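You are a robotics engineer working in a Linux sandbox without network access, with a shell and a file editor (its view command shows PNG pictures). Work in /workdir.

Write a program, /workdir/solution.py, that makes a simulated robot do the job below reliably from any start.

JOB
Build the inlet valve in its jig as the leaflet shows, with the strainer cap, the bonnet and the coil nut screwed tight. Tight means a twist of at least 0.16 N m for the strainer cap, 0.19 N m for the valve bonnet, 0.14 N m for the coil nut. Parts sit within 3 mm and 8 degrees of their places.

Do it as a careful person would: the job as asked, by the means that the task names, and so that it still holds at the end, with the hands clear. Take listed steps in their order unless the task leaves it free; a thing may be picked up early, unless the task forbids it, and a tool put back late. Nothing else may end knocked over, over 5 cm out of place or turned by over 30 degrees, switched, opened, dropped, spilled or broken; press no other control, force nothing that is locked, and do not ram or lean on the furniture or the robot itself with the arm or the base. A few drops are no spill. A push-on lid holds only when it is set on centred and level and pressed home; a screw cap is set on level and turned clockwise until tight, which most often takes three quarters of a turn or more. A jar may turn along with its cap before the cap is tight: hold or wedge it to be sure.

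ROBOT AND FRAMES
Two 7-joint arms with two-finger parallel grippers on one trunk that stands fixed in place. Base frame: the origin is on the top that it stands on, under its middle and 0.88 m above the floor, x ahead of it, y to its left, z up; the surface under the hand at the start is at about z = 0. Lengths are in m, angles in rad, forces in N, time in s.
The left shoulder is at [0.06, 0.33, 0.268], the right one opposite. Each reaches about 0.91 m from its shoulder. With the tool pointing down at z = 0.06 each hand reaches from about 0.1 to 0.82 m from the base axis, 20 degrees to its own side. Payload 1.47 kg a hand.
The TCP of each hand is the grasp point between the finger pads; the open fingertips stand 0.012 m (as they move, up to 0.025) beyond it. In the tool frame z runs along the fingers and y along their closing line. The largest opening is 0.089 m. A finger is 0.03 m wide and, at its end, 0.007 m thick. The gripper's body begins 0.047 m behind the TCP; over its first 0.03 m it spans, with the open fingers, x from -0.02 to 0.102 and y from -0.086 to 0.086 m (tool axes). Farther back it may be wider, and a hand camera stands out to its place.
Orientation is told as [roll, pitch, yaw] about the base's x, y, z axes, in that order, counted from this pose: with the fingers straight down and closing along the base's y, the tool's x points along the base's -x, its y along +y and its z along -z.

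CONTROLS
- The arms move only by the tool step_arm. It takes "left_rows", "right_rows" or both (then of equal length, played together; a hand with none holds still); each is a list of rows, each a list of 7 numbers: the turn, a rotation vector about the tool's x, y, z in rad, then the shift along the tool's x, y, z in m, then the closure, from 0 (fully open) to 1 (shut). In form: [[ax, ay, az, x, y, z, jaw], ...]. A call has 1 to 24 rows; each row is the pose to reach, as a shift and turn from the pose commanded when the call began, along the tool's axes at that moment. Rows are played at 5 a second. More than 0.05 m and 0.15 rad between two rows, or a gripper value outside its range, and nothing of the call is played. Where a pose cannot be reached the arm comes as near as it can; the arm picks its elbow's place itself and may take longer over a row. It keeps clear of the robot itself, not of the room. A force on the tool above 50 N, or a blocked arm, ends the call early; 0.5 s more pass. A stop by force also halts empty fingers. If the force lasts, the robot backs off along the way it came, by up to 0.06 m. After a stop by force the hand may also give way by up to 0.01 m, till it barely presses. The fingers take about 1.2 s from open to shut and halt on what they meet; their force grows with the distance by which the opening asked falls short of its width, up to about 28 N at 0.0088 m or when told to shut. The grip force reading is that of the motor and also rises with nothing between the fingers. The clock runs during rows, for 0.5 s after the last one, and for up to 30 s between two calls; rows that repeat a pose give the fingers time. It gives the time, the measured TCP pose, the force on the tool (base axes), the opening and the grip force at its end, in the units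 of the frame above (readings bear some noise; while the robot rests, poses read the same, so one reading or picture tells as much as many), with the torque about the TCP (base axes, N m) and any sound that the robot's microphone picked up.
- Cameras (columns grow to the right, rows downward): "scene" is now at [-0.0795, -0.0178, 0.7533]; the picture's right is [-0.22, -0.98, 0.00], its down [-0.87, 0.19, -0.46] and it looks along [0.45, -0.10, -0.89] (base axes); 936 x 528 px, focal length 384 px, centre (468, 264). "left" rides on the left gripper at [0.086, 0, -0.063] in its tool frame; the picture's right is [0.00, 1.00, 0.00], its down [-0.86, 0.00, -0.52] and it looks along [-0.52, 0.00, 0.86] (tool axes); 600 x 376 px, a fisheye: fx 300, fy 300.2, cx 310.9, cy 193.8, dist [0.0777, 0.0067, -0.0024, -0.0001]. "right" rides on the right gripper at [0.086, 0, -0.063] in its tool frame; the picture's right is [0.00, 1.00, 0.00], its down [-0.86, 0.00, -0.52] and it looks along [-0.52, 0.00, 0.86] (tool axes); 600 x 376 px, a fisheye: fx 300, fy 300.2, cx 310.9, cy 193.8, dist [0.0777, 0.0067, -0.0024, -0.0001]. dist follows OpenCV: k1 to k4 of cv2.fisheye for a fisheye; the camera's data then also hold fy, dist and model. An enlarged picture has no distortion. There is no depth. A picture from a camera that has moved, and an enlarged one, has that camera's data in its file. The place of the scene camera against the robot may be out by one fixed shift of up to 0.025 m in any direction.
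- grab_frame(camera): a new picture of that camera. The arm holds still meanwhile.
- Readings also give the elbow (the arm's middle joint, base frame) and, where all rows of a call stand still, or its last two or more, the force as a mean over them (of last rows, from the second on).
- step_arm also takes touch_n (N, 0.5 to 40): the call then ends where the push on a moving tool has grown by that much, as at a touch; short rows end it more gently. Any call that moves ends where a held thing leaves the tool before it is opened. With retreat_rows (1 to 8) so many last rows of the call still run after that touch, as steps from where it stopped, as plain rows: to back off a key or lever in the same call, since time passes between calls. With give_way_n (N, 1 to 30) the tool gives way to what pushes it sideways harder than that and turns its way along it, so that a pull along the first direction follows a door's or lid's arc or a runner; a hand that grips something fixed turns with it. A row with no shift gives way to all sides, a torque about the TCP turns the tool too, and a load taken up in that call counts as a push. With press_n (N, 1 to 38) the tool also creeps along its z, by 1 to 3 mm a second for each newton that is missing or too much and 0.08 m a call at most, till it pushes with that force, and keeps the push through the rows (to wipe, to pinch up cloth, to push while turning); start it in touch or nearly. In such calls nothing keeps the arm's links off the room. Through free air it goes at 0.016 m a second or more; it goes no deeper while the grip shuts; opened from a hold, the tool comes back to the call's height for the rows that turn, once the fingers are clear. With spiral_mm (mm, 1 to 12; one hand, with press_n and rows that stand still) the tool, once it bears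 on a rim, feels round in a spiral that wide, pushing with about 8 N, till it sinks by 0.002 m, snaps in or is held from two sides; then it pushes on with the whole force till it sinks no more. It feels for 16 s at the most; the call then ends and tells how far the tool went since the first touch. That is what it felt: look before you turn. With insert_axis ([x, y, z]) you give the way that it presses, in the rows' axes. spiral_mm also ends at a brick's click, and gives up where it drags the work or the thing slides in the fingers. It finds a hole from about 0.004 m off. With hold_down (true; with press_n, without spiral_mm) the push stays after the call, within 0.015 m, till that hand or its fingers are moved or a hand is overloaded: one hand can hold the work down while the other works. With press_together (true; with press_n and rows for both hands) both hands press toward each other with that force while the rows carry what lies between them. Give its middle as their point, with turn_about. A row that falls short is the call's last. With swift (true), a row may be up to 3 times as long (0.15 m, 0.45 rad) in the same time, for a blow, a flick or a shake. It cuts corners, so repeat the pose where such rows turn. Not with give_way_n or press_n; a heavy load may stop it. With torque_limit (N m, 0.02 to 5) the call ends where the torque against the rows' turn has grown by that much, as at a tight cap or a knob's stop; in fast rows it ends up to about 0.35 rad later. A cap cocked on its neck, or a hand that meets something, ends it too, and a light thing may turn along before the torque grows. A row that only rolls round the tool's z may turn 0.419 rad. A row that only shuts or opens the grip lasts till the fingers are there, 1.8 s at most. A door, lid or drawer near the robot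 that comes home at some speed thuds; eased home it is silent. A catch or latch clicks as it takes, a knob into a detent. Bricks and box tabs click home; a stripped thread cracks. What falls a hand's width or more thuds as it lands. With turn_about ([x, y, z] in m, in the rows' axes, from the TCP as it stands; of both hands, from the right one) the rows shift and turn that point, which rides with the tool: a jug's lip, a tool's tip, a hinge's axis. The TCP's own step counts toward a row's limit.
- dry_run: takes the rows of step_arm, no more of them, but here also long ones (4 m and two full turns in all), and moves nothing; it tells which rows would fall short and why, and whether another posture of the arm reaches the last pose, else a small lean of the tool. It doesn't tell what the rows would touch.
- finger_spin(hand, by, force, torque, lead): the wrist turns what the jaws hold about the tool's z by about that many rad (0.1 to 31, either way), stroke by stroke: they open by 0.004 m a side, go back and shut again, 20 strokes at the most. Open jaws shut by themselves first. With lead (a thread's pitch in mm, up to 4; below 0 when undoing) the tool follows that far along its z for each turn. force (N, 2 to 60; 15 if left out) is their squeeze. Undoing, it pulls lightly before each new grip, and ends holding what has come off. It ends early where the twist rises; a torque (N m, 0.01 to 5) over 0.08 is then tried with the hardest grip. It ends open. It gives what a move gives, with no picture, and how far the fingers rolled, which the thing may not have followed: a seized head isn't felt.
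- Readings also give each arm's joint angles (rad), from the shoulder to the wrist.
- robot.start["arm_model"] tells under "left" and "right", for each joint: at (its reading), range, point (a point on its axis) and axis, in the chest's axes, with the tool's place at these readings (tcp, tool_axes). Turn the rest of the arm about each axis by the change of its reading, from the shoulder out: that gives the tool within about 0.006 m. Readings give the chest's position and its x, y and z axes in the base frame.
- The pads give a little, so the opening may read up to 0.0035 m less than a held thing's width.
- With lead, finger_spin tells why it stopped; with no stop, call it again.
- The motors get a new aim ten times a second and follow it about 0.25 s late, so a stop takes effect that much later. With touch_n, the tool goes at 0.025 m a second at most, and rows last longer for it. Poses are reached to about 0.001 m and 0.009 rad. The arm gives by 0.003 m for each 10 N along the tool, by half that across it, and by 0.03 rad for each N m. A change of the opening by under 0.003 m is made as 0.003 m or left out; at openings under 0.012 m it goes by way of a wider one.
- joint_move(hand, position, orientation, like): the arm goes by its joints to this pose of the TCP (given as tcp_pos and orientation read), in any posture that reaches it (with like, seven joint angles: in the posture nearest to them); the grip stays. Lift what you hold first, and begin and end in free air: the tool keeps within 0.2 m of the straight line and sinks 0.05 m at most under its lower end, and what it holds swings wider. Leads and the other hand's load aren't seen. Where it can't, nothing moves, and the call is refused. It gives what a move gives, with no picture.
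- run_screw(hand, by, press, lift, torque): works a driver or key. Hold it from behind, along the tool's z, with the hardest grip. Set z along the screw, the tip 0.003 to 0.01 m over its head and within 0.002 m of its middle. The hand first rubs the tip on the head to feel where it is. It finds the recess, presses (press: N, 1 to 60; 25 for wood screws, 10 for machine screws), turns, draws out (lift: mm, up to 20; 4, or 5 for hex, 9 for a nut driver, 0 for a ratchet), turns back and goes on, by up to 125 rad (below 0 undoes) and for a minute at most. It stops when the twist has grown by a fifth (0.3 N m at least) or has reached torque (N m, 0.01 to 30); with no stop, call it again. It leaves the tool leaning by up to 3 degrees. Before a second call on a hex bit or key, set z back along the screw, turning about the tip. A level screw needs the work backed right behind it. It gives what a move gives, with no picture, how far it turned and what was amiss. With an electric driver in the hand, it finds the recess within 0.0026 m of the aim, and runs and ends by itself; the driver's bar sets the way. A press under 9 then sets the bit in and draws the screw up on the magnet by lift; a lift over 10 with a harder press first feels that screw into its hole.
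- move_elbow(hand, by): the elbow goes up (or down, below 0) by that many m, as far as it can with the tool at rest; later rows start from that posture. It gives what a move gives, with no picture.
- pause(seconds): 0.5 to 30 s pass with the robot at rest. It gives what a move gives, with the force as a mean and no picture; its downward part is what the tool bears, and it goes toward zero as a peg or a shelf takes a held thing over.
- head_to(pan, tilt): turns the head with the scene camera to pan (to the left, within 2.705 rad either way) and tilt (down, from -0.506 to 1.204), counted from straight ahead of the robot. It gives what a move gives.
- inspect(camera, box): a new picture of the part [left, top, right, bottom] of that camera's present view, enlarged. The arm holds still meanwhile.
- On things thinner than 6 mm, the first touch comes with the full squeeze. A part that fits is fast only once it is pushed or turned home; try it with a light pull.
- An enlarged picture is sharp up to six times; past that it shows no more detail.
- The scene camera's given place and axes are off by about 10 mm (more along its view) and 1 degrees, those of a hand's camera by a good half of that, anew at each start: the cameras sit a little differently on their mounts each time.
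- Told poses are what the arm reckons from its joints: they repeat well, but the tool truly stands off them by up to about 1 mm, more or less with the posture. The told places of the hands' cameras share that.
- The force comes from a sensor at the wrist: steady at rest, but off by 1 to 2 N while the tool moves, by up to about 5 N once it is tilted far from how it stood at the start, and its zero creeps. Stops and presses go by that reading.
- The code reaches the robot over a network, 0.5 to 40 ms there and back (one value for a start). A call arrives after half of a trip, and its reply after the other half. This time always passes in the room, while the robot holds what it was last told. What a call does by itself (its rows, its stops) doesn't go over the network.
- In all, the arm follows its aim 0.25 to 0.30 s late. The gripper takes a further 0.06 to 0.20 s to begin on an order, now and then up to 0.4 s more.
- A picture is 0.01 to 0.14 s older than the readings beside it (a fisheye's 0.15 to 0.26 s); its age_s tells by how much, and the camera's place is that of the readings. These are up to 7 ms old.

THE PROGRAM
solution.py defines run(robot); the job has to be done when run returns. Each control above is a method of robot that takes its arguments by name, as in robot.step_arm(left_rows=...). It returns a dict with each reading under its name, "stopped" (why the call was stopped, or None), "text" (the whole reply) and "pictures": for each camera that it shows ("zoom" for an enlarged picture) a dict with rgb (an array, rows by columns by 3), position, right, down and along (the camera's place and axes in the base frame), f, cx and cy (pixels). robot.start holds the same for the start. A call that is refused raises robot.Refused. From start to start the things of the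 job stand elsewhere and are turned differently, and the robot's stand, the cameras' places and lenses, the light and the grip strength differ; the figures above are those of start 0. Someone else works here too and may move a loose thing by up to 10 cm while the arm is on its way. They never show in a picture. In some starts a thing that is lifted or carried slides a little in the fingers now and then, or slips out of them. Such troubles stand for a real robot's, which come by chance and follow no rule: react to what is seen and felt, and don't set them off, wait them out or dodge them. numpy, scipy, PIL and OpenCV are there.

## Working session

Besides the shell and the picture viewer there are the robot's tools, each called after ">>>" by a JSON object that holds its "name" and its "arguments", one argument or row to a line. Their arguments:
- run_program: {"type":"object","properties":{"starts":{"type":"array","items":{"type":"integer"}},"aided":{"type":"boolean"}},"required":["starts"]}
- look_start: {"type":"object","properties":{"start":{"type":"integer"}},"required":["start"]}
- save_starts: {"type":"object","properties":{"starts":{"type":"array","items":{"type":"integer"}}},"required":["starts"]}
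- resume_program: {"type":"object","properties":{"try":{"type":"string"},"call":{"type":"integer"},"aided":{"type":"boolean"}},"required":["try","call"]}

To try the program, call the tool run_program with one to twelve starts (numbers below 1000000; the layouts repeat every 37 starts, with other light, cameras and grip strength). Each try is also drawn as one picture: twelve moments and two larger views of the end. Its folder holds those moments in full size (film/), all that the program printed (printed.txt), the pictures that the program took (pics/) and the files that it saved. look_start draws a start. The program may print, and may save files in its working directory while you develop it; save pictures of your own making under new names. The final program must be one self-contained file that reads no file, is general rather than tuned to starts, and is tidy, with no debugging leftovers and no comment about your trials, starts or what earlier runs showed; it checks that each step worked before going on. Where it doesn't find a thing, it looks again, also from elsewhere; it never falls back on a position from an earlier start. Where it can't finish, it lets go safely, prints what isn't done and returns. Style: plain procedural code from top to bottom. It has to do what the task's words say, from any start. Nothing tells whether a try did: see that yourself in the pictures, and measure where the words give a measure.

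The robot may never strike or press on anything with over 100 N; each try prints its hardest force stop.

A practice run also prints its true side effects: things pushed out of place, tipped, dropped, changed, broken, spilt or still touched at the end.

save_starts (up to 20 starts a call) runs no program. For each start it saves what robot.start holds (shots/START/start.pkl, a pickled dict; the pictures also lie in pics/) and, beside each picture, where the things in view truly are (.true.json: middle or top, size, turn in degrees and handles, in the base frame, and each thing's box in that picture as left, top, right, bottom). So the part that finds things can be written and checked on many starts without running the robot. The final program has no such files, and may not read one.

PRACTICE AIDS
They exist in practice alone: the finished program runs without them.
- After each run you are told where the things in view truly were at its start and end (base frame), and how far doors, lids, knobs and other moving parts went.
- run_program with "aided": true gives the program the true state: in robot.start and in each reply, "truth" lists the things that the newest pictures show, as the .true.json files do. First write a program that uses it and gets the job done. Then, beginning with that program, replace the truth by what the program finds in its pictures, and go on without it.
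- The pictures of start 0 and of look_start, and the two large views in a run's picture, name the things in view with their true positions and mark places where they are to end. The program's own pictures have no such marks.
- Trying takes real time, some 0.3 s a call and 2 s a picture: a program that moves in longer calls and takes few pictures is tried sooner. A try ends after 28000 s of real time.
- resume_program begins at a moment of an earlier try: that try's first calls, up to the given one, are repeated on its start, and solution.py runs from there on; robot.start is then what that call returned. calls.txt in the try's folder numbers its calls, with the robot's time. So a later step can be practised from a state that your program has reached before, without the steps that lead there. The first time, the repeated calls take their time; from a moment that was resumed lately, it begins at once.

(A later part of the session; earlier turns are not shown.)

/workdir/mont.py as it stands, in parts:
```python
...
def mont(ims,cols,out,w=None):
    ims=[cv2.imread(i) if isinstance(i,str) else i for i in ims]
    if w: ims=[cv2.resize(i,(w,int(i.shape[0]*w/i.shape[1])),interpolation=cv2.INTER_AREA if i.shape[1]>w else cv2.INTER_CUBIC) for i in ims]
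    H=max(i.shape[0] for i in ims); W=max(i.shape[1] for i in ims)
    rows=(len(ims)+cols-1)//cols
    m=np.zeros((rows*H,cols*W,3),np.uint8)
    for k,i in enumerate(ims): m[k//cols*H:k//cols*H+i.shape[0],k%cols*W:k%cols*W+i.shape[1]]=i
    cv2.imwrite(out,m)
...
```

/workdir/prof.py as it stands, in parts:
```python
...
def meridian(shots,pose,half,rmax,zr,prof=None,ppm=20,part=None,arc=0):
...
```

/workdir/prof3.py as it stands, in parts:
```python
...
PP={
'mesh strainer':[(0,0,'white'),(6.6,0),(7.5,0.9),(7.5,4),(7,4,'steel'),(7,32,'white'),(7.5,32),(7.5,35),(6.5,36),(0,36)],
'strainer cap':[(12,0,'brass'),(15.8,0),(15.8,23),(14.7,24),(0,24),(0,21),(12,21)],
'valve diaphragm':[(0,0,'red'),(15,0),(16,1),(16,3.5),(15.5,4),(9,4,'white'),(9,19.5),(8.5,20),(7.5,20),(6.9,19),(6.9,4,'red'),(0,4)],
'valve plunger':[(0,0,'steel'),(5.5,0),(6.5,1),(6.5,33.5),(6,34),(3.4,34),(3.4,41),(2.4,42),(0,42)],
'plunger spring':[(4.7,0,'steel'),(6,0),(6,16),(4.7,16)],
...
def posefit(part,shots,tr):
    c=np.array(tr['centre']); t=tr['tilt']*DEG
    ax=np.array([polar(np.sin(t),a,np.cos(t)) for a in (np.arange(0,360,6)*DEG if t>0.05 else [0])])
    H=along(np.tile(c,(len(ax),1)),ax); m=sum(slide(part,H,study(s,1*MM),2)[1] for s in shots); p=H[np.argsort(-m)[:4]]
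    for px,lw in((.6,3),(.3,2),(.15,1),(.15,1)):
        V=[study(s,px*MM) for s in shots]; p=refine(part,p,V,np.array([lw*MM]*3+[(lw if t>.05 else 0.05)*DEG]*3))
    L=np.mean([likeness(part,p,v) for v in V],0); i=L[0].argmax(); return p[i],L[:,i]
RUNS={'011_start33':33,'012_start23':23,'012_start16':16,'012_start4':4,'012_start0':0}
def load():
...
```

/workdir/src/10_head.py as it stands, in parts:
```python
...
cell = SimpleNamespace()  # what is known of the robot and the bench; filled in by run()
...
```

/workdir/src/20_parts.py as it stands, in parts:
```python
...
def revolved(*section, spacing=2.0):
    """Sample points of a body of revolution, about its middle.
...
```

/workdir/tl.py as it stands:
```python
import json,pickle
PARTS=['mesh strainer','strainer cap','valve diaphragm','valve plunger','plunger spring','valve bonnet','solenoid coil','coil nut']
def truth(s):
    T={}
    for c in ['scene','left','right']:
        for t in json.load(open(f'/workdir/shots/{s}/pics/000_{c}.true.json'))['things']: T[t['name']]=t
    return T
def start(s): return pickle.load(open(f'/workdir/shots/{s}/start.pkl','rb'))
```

View /workdir/pics/a.png

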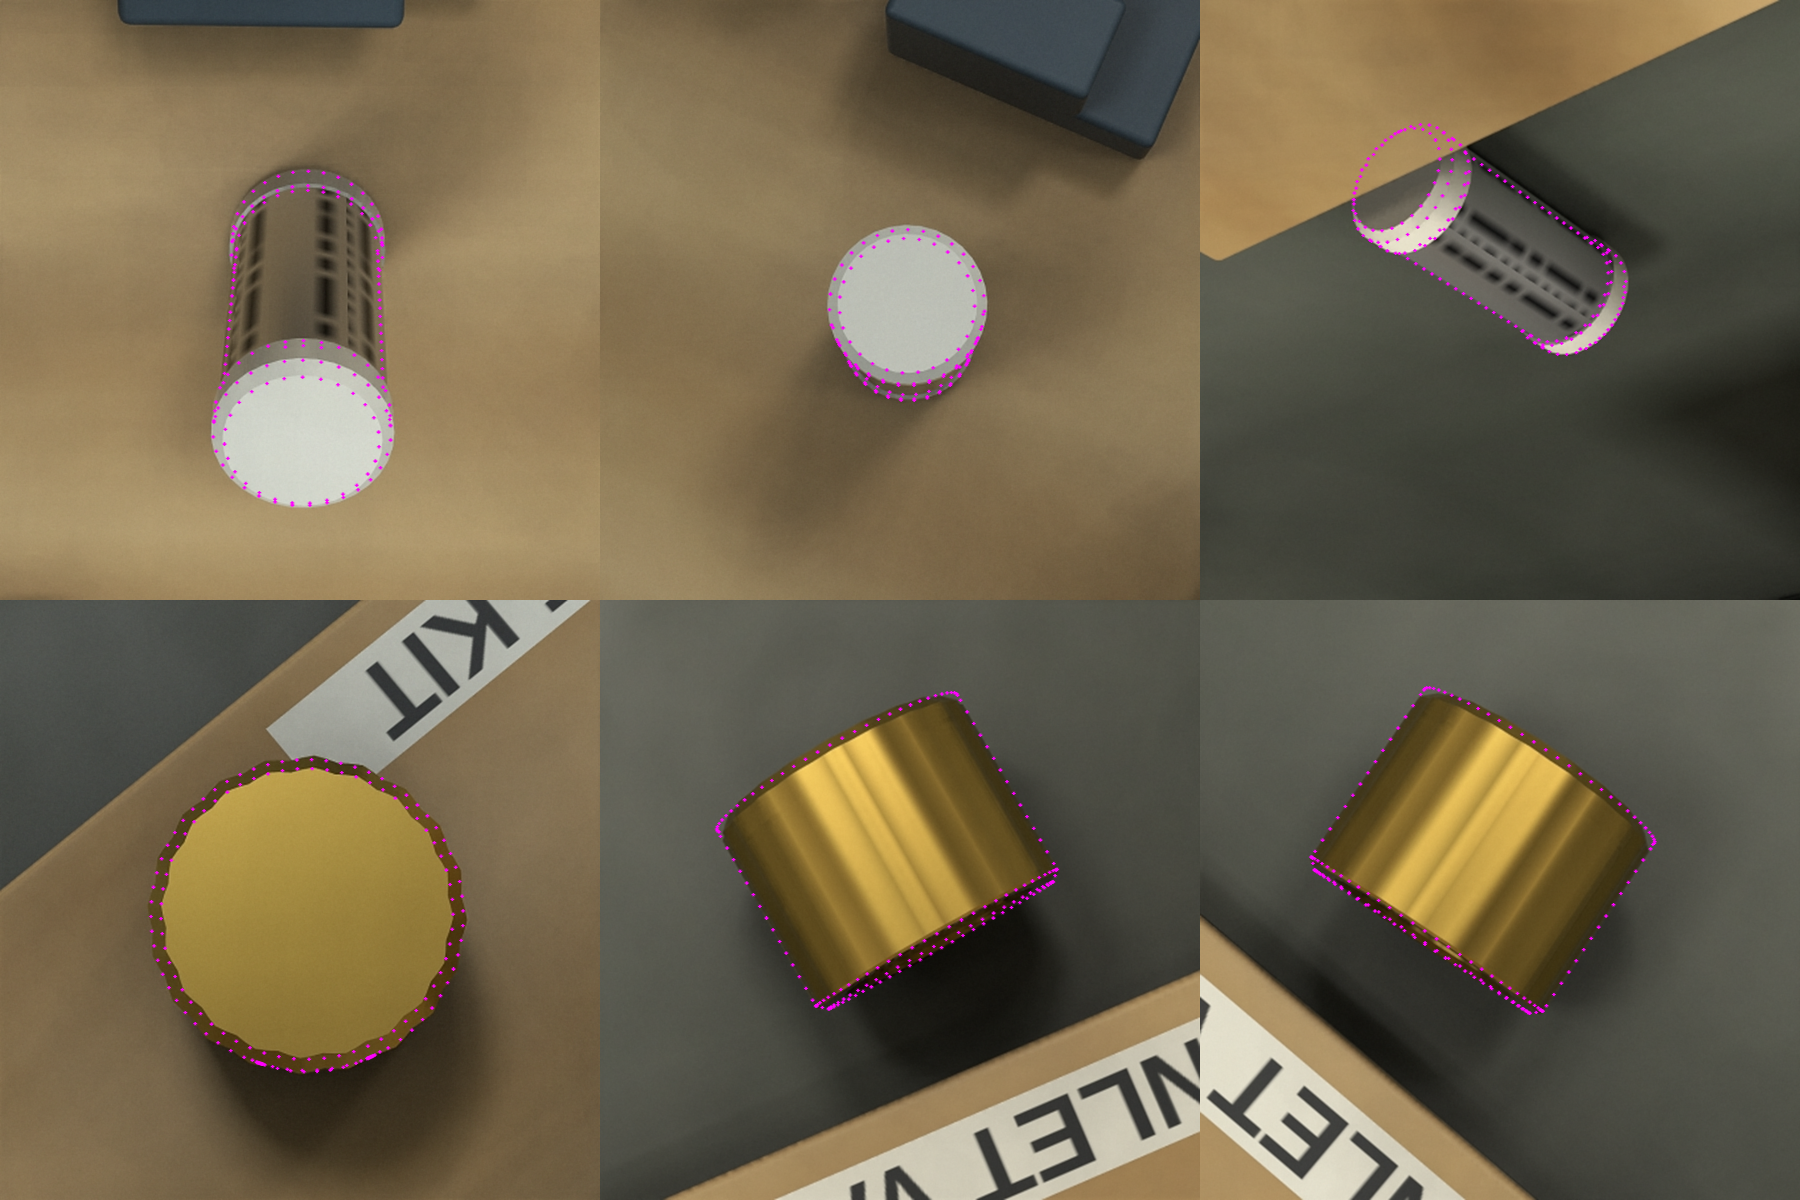

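```bash
cd /workdir; python3 prof3.py diaph 'valve plunger' spring; cp pics/a.png pics/b.png; python3 prof3.py bonnet coil
```

```text
valve diaphragm 33 1 [ 326.9 -299.7   23.7] [0.327, -0.3, 0.022] 0.0 0 [0.5  0.91]
valve diaphragm 4 2 [ 114.5 -166.5   14.3] [0.114, -0.167, 0.012] 112.1 113 [0.65 0.93]
   ('f', '16.0') n 12 clar 0.86 -> [15.88  0.  ]
   ('f', '9.0') n 74 clar 0.87 -> [9.17 0.  ]
   ('f', '6.9') n 30 clar 0.85 -> [6.69 0.  ]
   ('16.0', '1.0') n 169 clar 0.66 -> [15.93  1.03]
   ('16.0', '3.5') n 202 clar 0.86 -> [15.82  3.71]
   ('15.5', '4.0') n 179 clar 0.89 -> [15.58  3.89]
   ('9.0', '4.0') n 20 clar 0.84 -> [9.17 4.  ]
   ('9.0', '19.5') n 116 clar 0.87 -> [ 9.14 19.54]
   ('8.5', '20.0') n 98 clar 0.62 -> [ 8.73 19.85]
   ('7.5', '20.0') n 47 clar 0.78 -> [ 7.71 19.55]
   ('6.9', '19.0') n 43 clar 0.81 -> [ 6.7  18.58]
   ('6.9', '4.0') n 28 clar 0.80 -> [6.68 3.82]
   ('15.0', '0.0') n 188 clar 0.80 -> [14.95 -0.03]
valve plunger 33 7 [ 328.1 -174.8   32.8] [0.328, -0.175, 0.033] 0.0 0 [0.59 0.87]
valve plunger 0 3 [ 464.  -254.9    6.5] [0.464, -0.255, 0.006] 89.9 90 [0.56 0.97]
   ('f', '6.5') n 640 clar 0.75 -> [6.47 0.  ]
   ('f', '3.4') n 116 clar 0.77 -> [3.47 0.  ]
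   ('6.5', '1.0') n 233 clar 0.56 -> [6.53 1.  ]
   ('6.5', '33.5') n 316 clar 0.78 -> [ 6.48 33.51]
   ('6.0', '34.0') n 268 clar 0.82 -> [ 6.02 33.99]
   ('3.4', '34.0') n 80 clar 0.68 -> [ 3.45 33.93]
   ('3.4', '41.0') n 176 clar 0.78 -> [ 3.5  40.99]
   ('2.4', '42.0') n 119 clar 0.80 -> [ 2.5  42.04]
   ('f', '6.0') n 6 clar 0.70 -> [5.93 0.  ]
   ('f', '6.2') n 6 clar 0.94 -> [6.21 0.  ]
   ('f', '2.9') n 6 clar 0.91 -> [3. 0.]
   ('5.5', '0.0') n 102 clar 0.48 -> [ 5.49 -0.03]
plunger spring 33 4 [171.9 119.3  19.1] [0.172, 0.119, 0.02] 0.0 0 [0.44 0.96]
plunger spring 23 1 [ 218.7 -370.7   -1.3] [0.219, -0.37, 0.006] 86.3 90 [0.64 0.96]
   ('f', '6.0') n 160 clar 0.58 -> [5.93 0.  ]
   ('f', '4.7') n 50 clar 0.75 -> [4.63 0.  ]
   ('4.7', '0.0') n 64 clar 0.70 -> [4.66 0.  ]
   ('6.0', '0.0') n 114 clar 0.57 -> [ 5.87 -0.02]
   ('6.0', '16.0') n 168 clar 0.74 -> [ 5.89 15.95]
   ('4.7', '16.0') n 122 clar 0.78 -> [ 4.68 16.04]
valve bonnet 33 6 [ 398.1 -170.1   29.4] [0.398, -0.17, 0.029] 113.4 113 [0.48 0.91]
valve bonnet 23 6 [401.3  25.4  29.1] [0.402, 0.025, 0.029] 113.3 113 [0.45 0.89]
valve bonnet 16 2 [ 476.6 -159.    17.3] [0.478, -0.158, 0.017] 113.4 113 [0.53 0.94]
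valve bonnet 4 2 [ 95.2 -62.4  14.8] [0.096, -0.062, 0.017] 113.8 113 [0.41 0.92]
valve bonnet 0 6 [393.5  -4.4  29.3] [0.394, -0.005, 0.029] 113.3 113 [0.39 0.89]
   ('f', '24.7') n 898 clar 0.81 -> [24.8  0. ]
   ('f', '24.4') n 42 clar 0.67 -> [24.46  0.  ]
   ('f', '9.0') n 1184 clar 0.75 -> [8.99 0.  ]
   ('f', '8.5') n 38 clar 0.27 -> [8.25 0.  ]
   ('f', '3.8') n 322 clar 0.46 -> [3.78 0.  ]
   ('f', '3.4') n 40 clar 0.53 -> [3.3 0. ]
   ('24.7', '0.0') n 2643 clar 0.72 -> [24.57  0.03]
   ('24.7', '21.0') n 1706 clar 0.64 -> [24.72 21.12]
   ('24.0', '22.0') n 1690 clar 0.71 -> [23.99 21.93]
   ('9.0', '22.0') n 179 clar 0.53 -> [ 9.03 21.97]
   ('9.0', '58.0') n 663 clar 0.40 -> [ 8.77 57.98]
   ('8.0', '59.0') n 461 clar 0.27 -> [ 7.82 59.  ]
   ('3.8', '70.0') n 286 clar 0.36 -> [ 3.5  70.26]
   ('3.0', '71.0') n 190 clar 0.60 -> [ 2.93 70.92]
   ('f', '21.0') n 43 clar 0.37 -> [20.92  0.  ]
   ('21.0', '0.0') n 1949 clar 0.70 -> [20.97 -0.07]
   ('f', '7.0') n 8 clar 0.41 -> [7.25 0.  ]
   ('7.0', '20.0') n 71 clar 0.65 -> [ 7.04 20.34]
   ('9.0', '18.0') n 107 clar 0.14 -> [ 8.93 17.84]
   ('21.0', '18.0') n 211 clar 0.38 -> [20.92 18.27]
   ('3.8', '59.0') n 46 clar 0.50 -> [ 3.8  58.94]
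solenoid coil 33 6 [ 382.1 -236.9   30.4] [0.378, -0.237, 0.03] 0.2 0 [0.51 0.83]
solenoid coil 16 1 [ 223.4 -452.2   22.5] [0.221, -0.453, 0.019] 89.4 90 [0.62 0.84]
   ('f', '21.0') n 340 clar 0.88 -> [20.96  0.  ]
   ('f', '9.8') n 8 clar 0.73 -> [9.52 0.  ]
   ('f', '9.7') n 126 clar 0.81 -> [9.77 0.  ]
   ('21.0', '1.0') n 316 clar 0.84 -> [20.94  1.09]
   ('21.0', '35.0') n 800 clar 0.84 -> [20.97 34.75]
   ('20.0', '36.0') n 866 clar 0.55 -> [19.7  36.12]
   ('10.0', '36.0') n 434 clar 0.82 -> [10.   36.17]
   ('9.7', '35.5') n 345 clar 0.84 -> [ 9.65 35.68]
   ('9.7', '0.5') n 79 clar 0.90 -> [9.63 0.75]
   ('10.0', '0.0') n 14 clar 0.86 -> [ 9.78 -0.03]
   ('f', '20.5') n 8 clar 0.67 -> [20.31  0.  ]
   ('20.0', '0.0') n 97 clar 0.84 -> [19.7  -0.19]
coil nut 33 7 [331.1  12.2  19.2] [0.331, 0.012, 0.019] 0.0 0 [0.52 0.87]
   ('f', '13.8') n 182 clar 0.81 -> [13.77  0.  ]
   ('f', '4.3') n 104 clar 0.79 -> [4.15 0.  ]
   ('4.3', '0.0') n 53 clar 0.78 -> [4.42 0.2 ]
   ('13.8', '0.0') n 239 clar 0.54 -> [13.66  0.01]
   ('13.8', '13.3') n 586 clar 0.84 -> [13.8  13.19]
   ('13.1', '14.0') n 574 clar 0.76 -> [13.08 14.1 ]
   ('4.3', '14.0') n 189 clar 0.91 -> [ 4.26 14.02]
```

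View /workdir/pics/b.png

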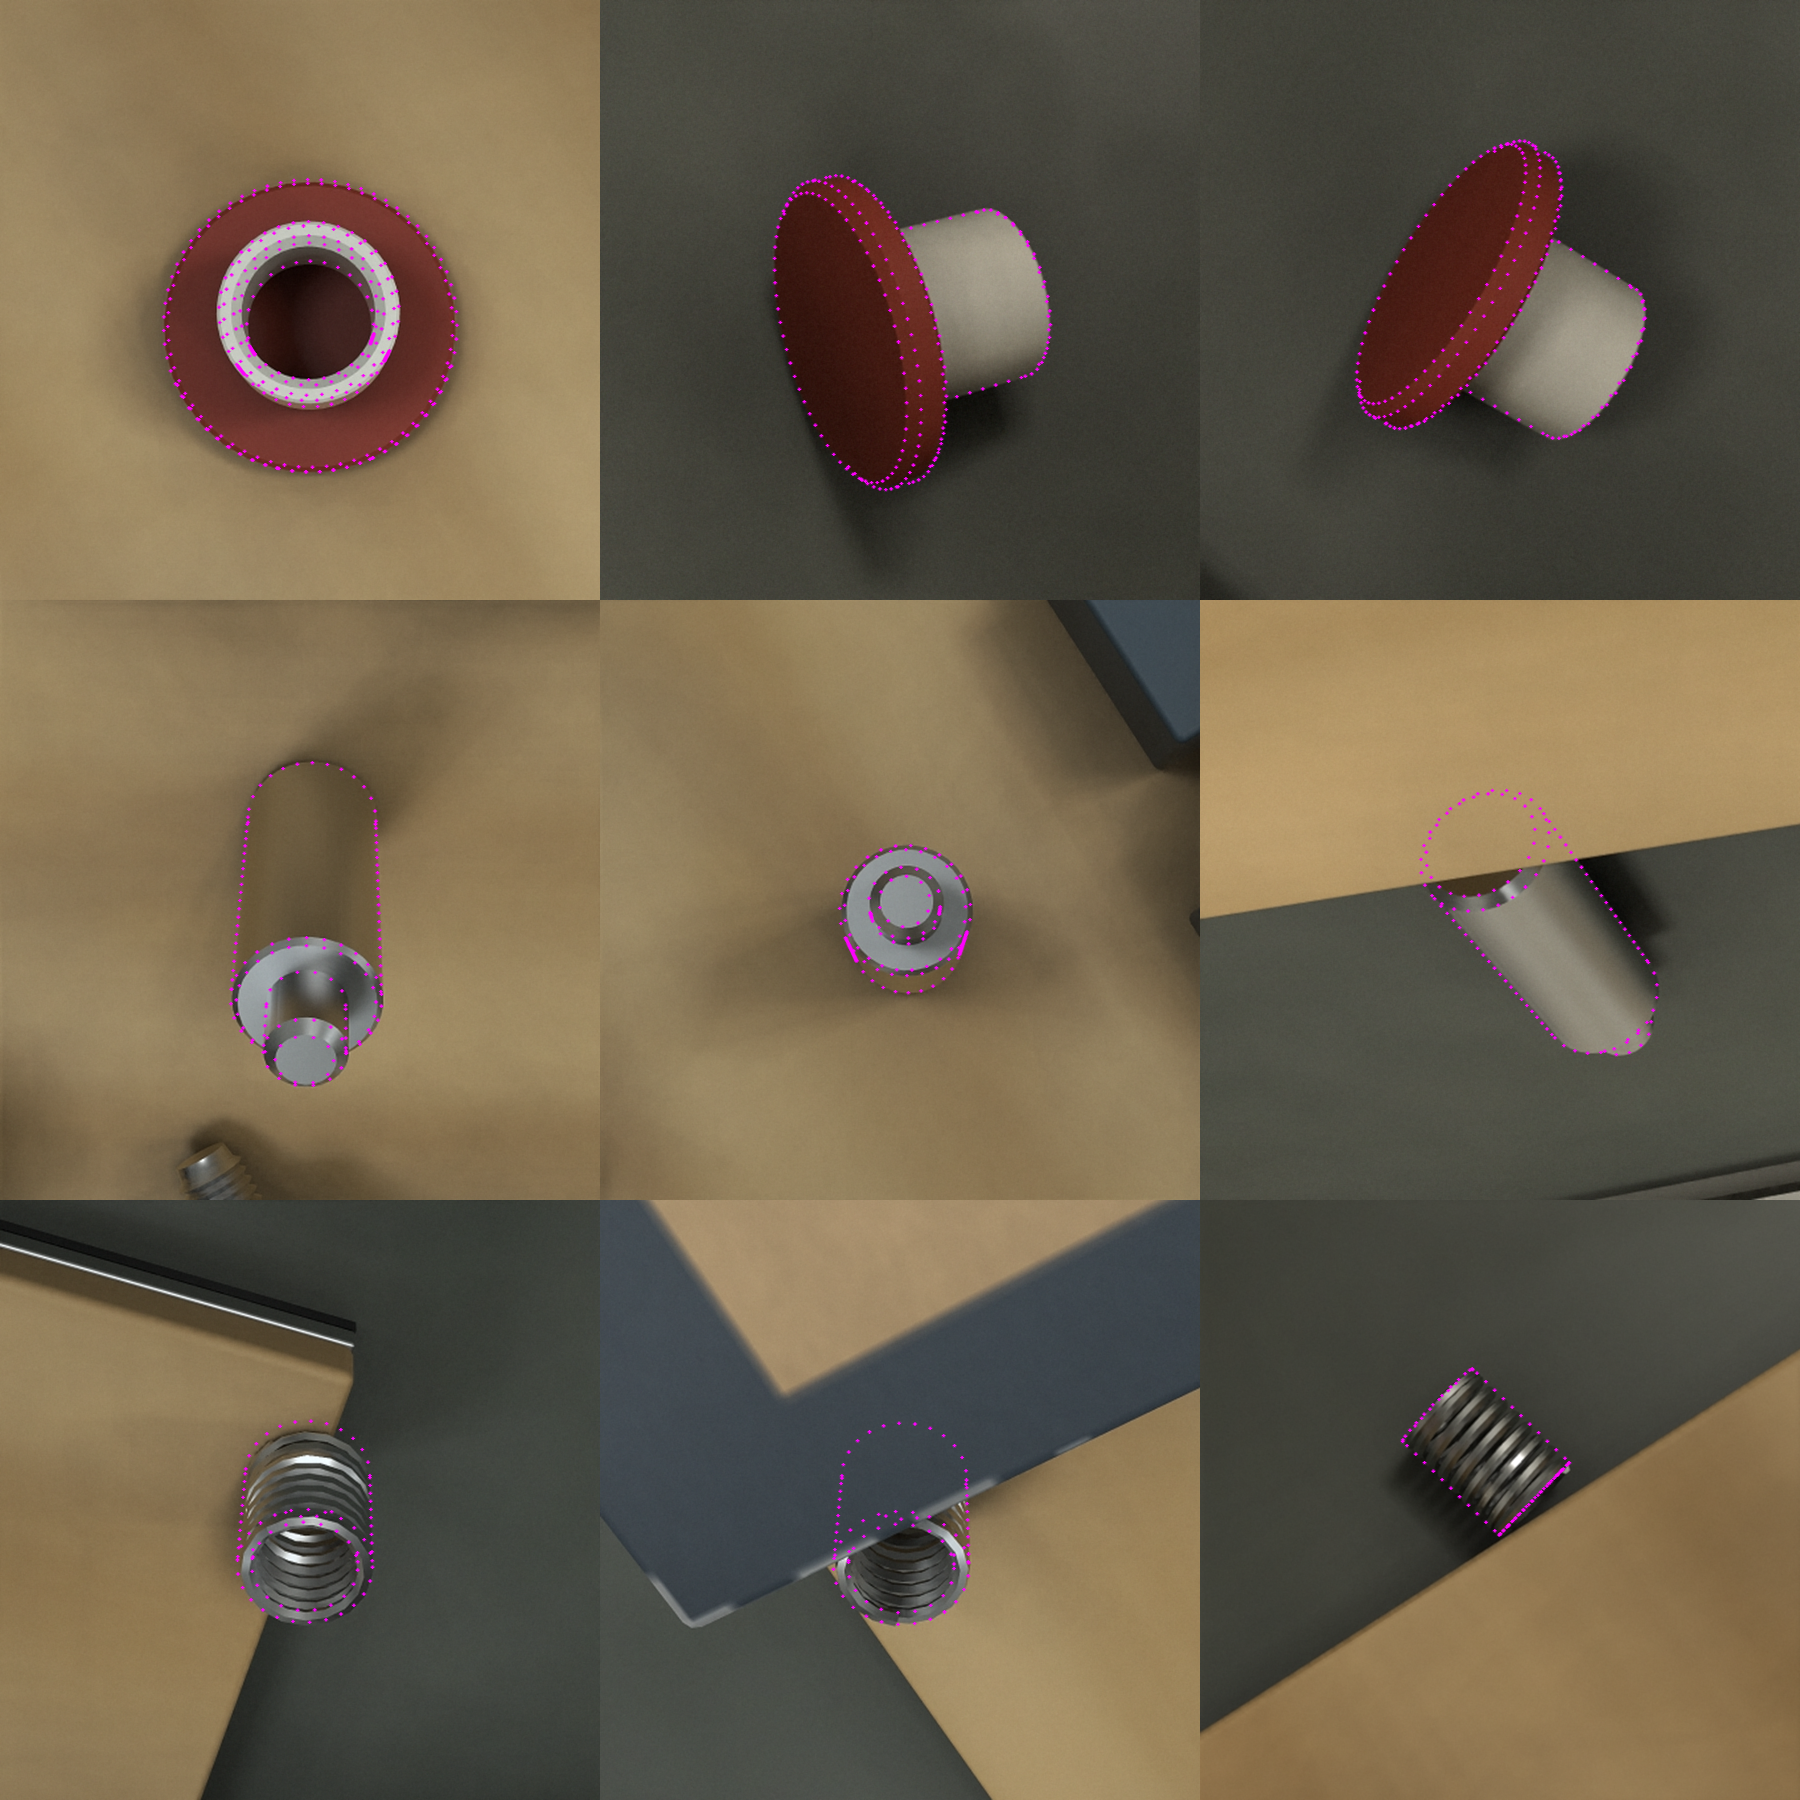

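View /workdir/pics/a.png

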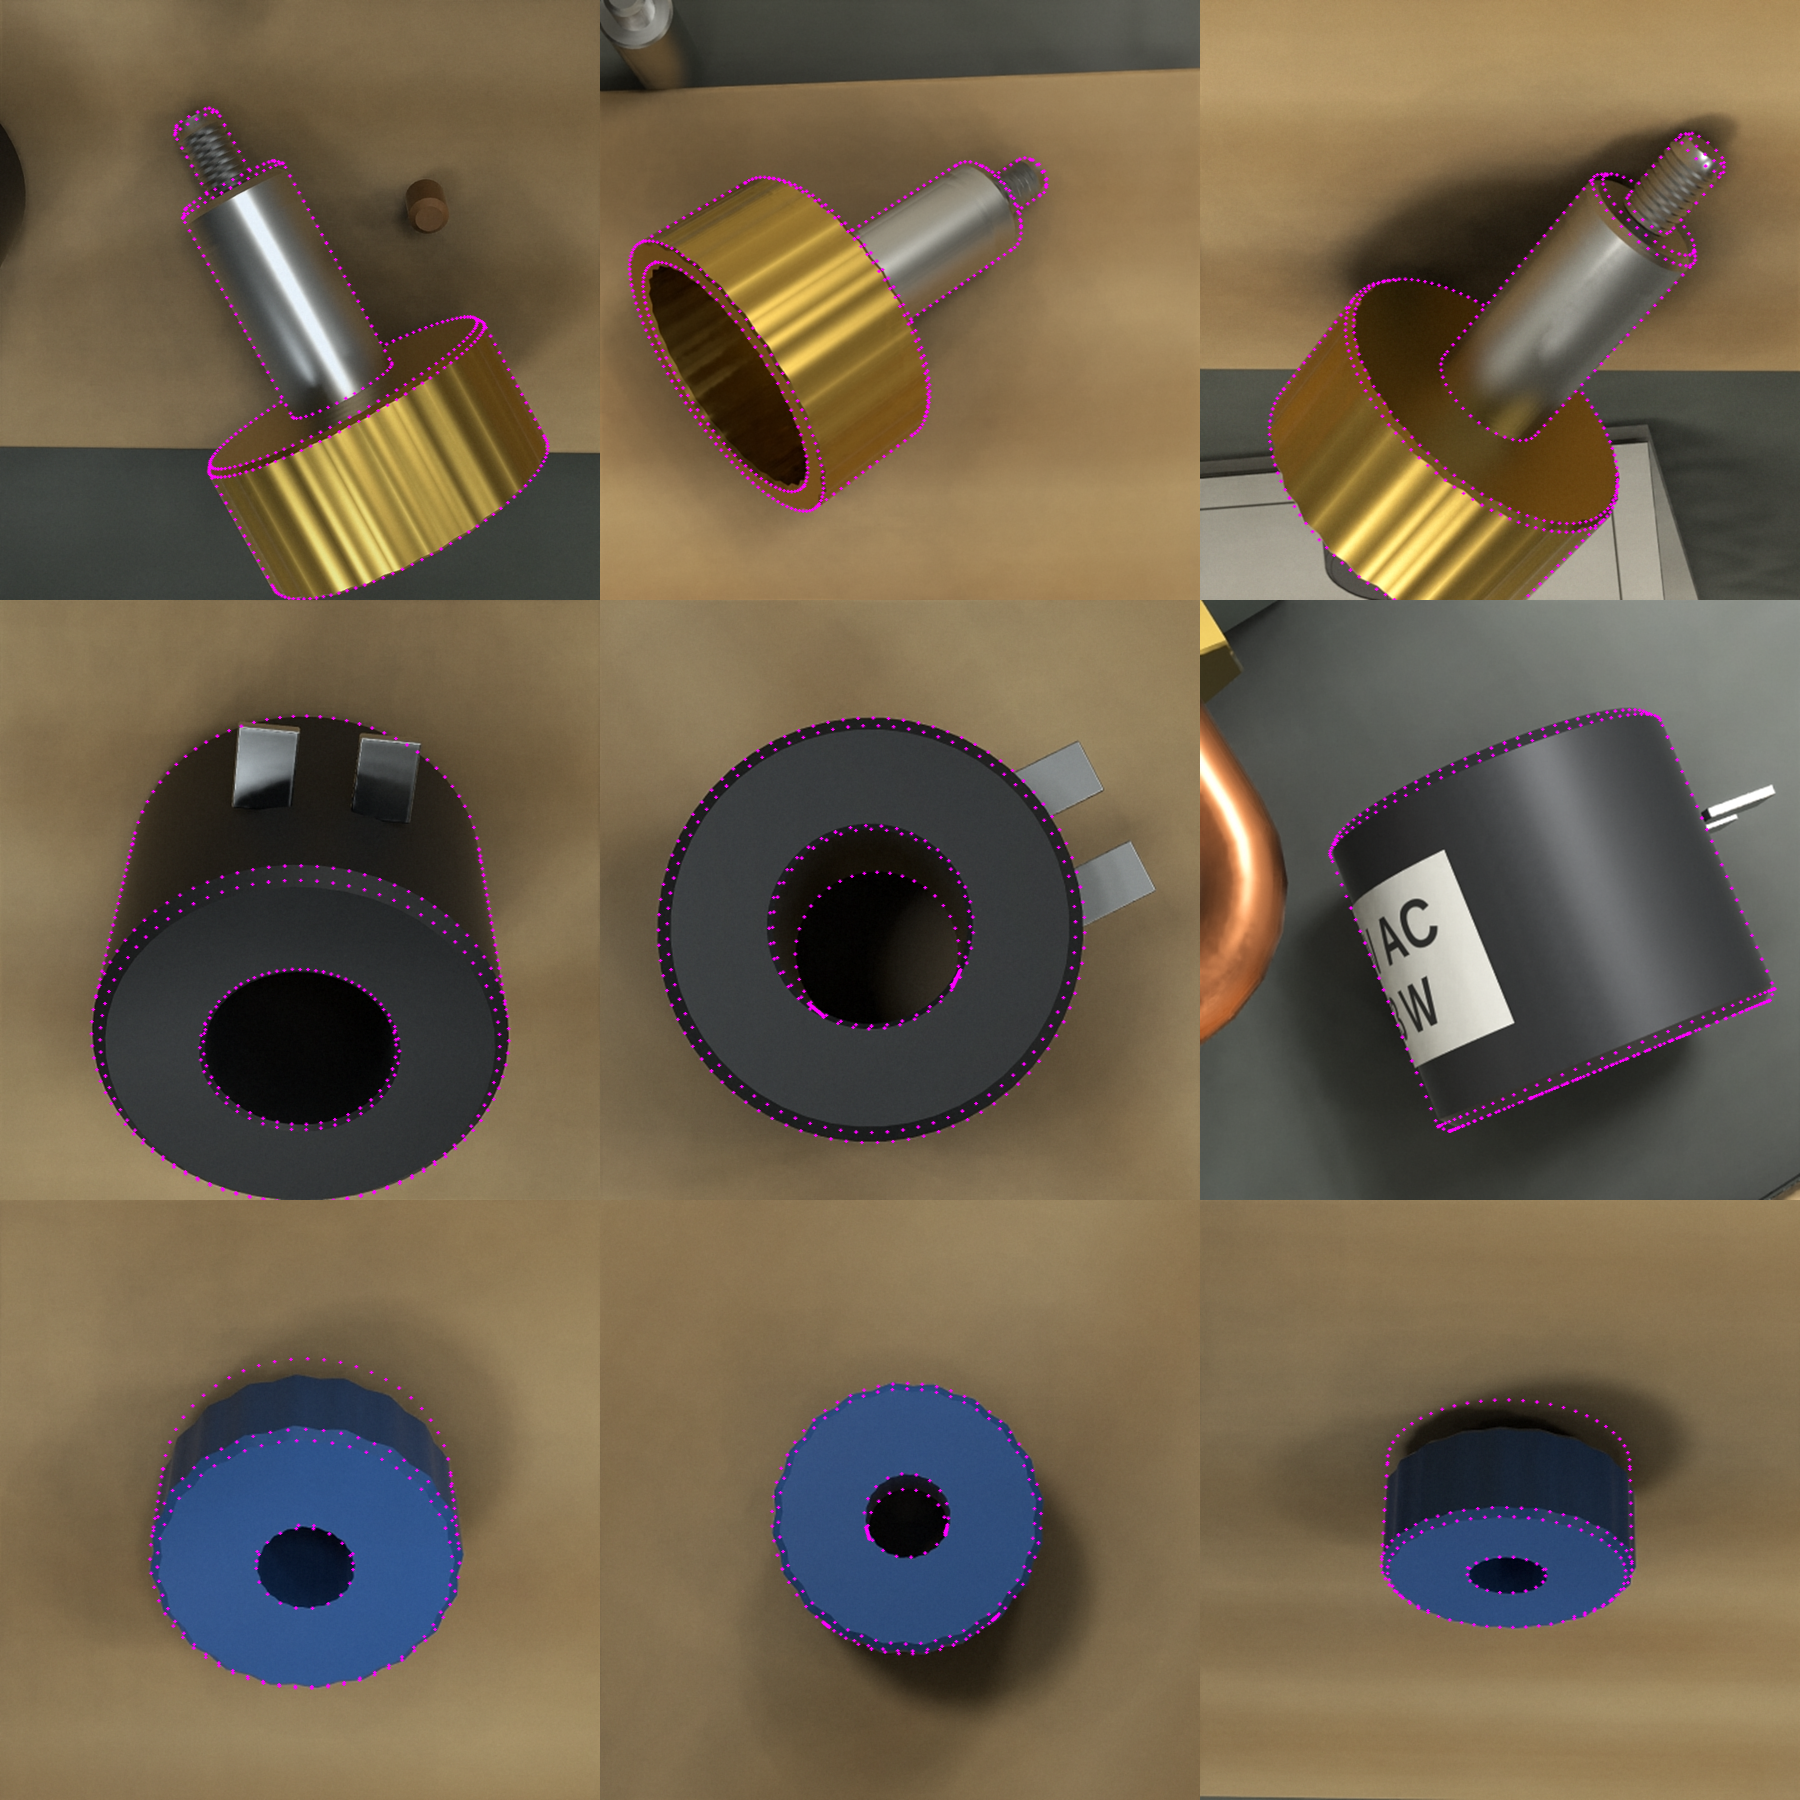

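```bash
cd /workdir; cat > t1.py <<'E'
from prof3 import *
D=load(); cell.mount['right']=CAMERA; ims=[]
for name,runs,rmax,zr in(('coil nut',['011_start33'],16,(-2,17)),('valve bonnet',['011_start33'],27,(-2,74)),('plunger spring',['011_start33'],9,(-2,19))):
    part=revolved(*PP[name],spacing=1.5)
    r=runs[0]; sh=[s for s in D[r] if s.tag==name]; cell.wood['right']=sh[0].wood
    p,L=posefit(part,sh,tl.truth(RUNS[r])[name])
    ims.append(meridian(sh,p,part.half,rmax,zr,PP[name],ppm=13 if 'bon' in name else 30))
mont(ims,3,'pics/a.png')
S=D['011_start33']; T=D['012_start23']
mont([S[30].rgb[...,::-1],S[46].rgb[...,::-1]]+[T[i].rgb[...,::-1] for i in(13,15,18)]+[D['012_start0'][i].rgb[...,::-1] for i in (11,)],3,'pics/b.png')
E
python3 t1.py
```

```text
[(4.3, 14.0, 0.94), (13.8, 13.2, 0.85), (13.1, 14.1, 0.73), (14.0, 4.1, 0.47)]
[(24.5, 0.0, 0.57), (20.0, 0.6, 0.39), (21.1, 0.0, 0.39), (23.9, 21.9, 0.36), (24.8, 21.3, 0.31), (3.0, 70.9, 0.3), (9.0, 56.7, 0.3), (8.1, 57.8, 0.29), (4.1, 68.4, 0.28)]
[(5.8, 16.4, 0.8), (5.0, 16.9, 0.75), (4.6, 16.0, 0.73), (5.9, 13.8, 0.62), (4.2, 13.8, 0.57), (6.2, 10.8, 0.51), (6.1, 10.0, 0.49), (4.2, 11.8, 0.48), (6.1, 8.6, 0.48), (6.1, 6.8, 0.45), (5.4, 9.8, 0.45), (5.3, 5.5, 0.43), (5.2, 6.3, 0.43), (5.4, 7.2, 0.43)]
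```

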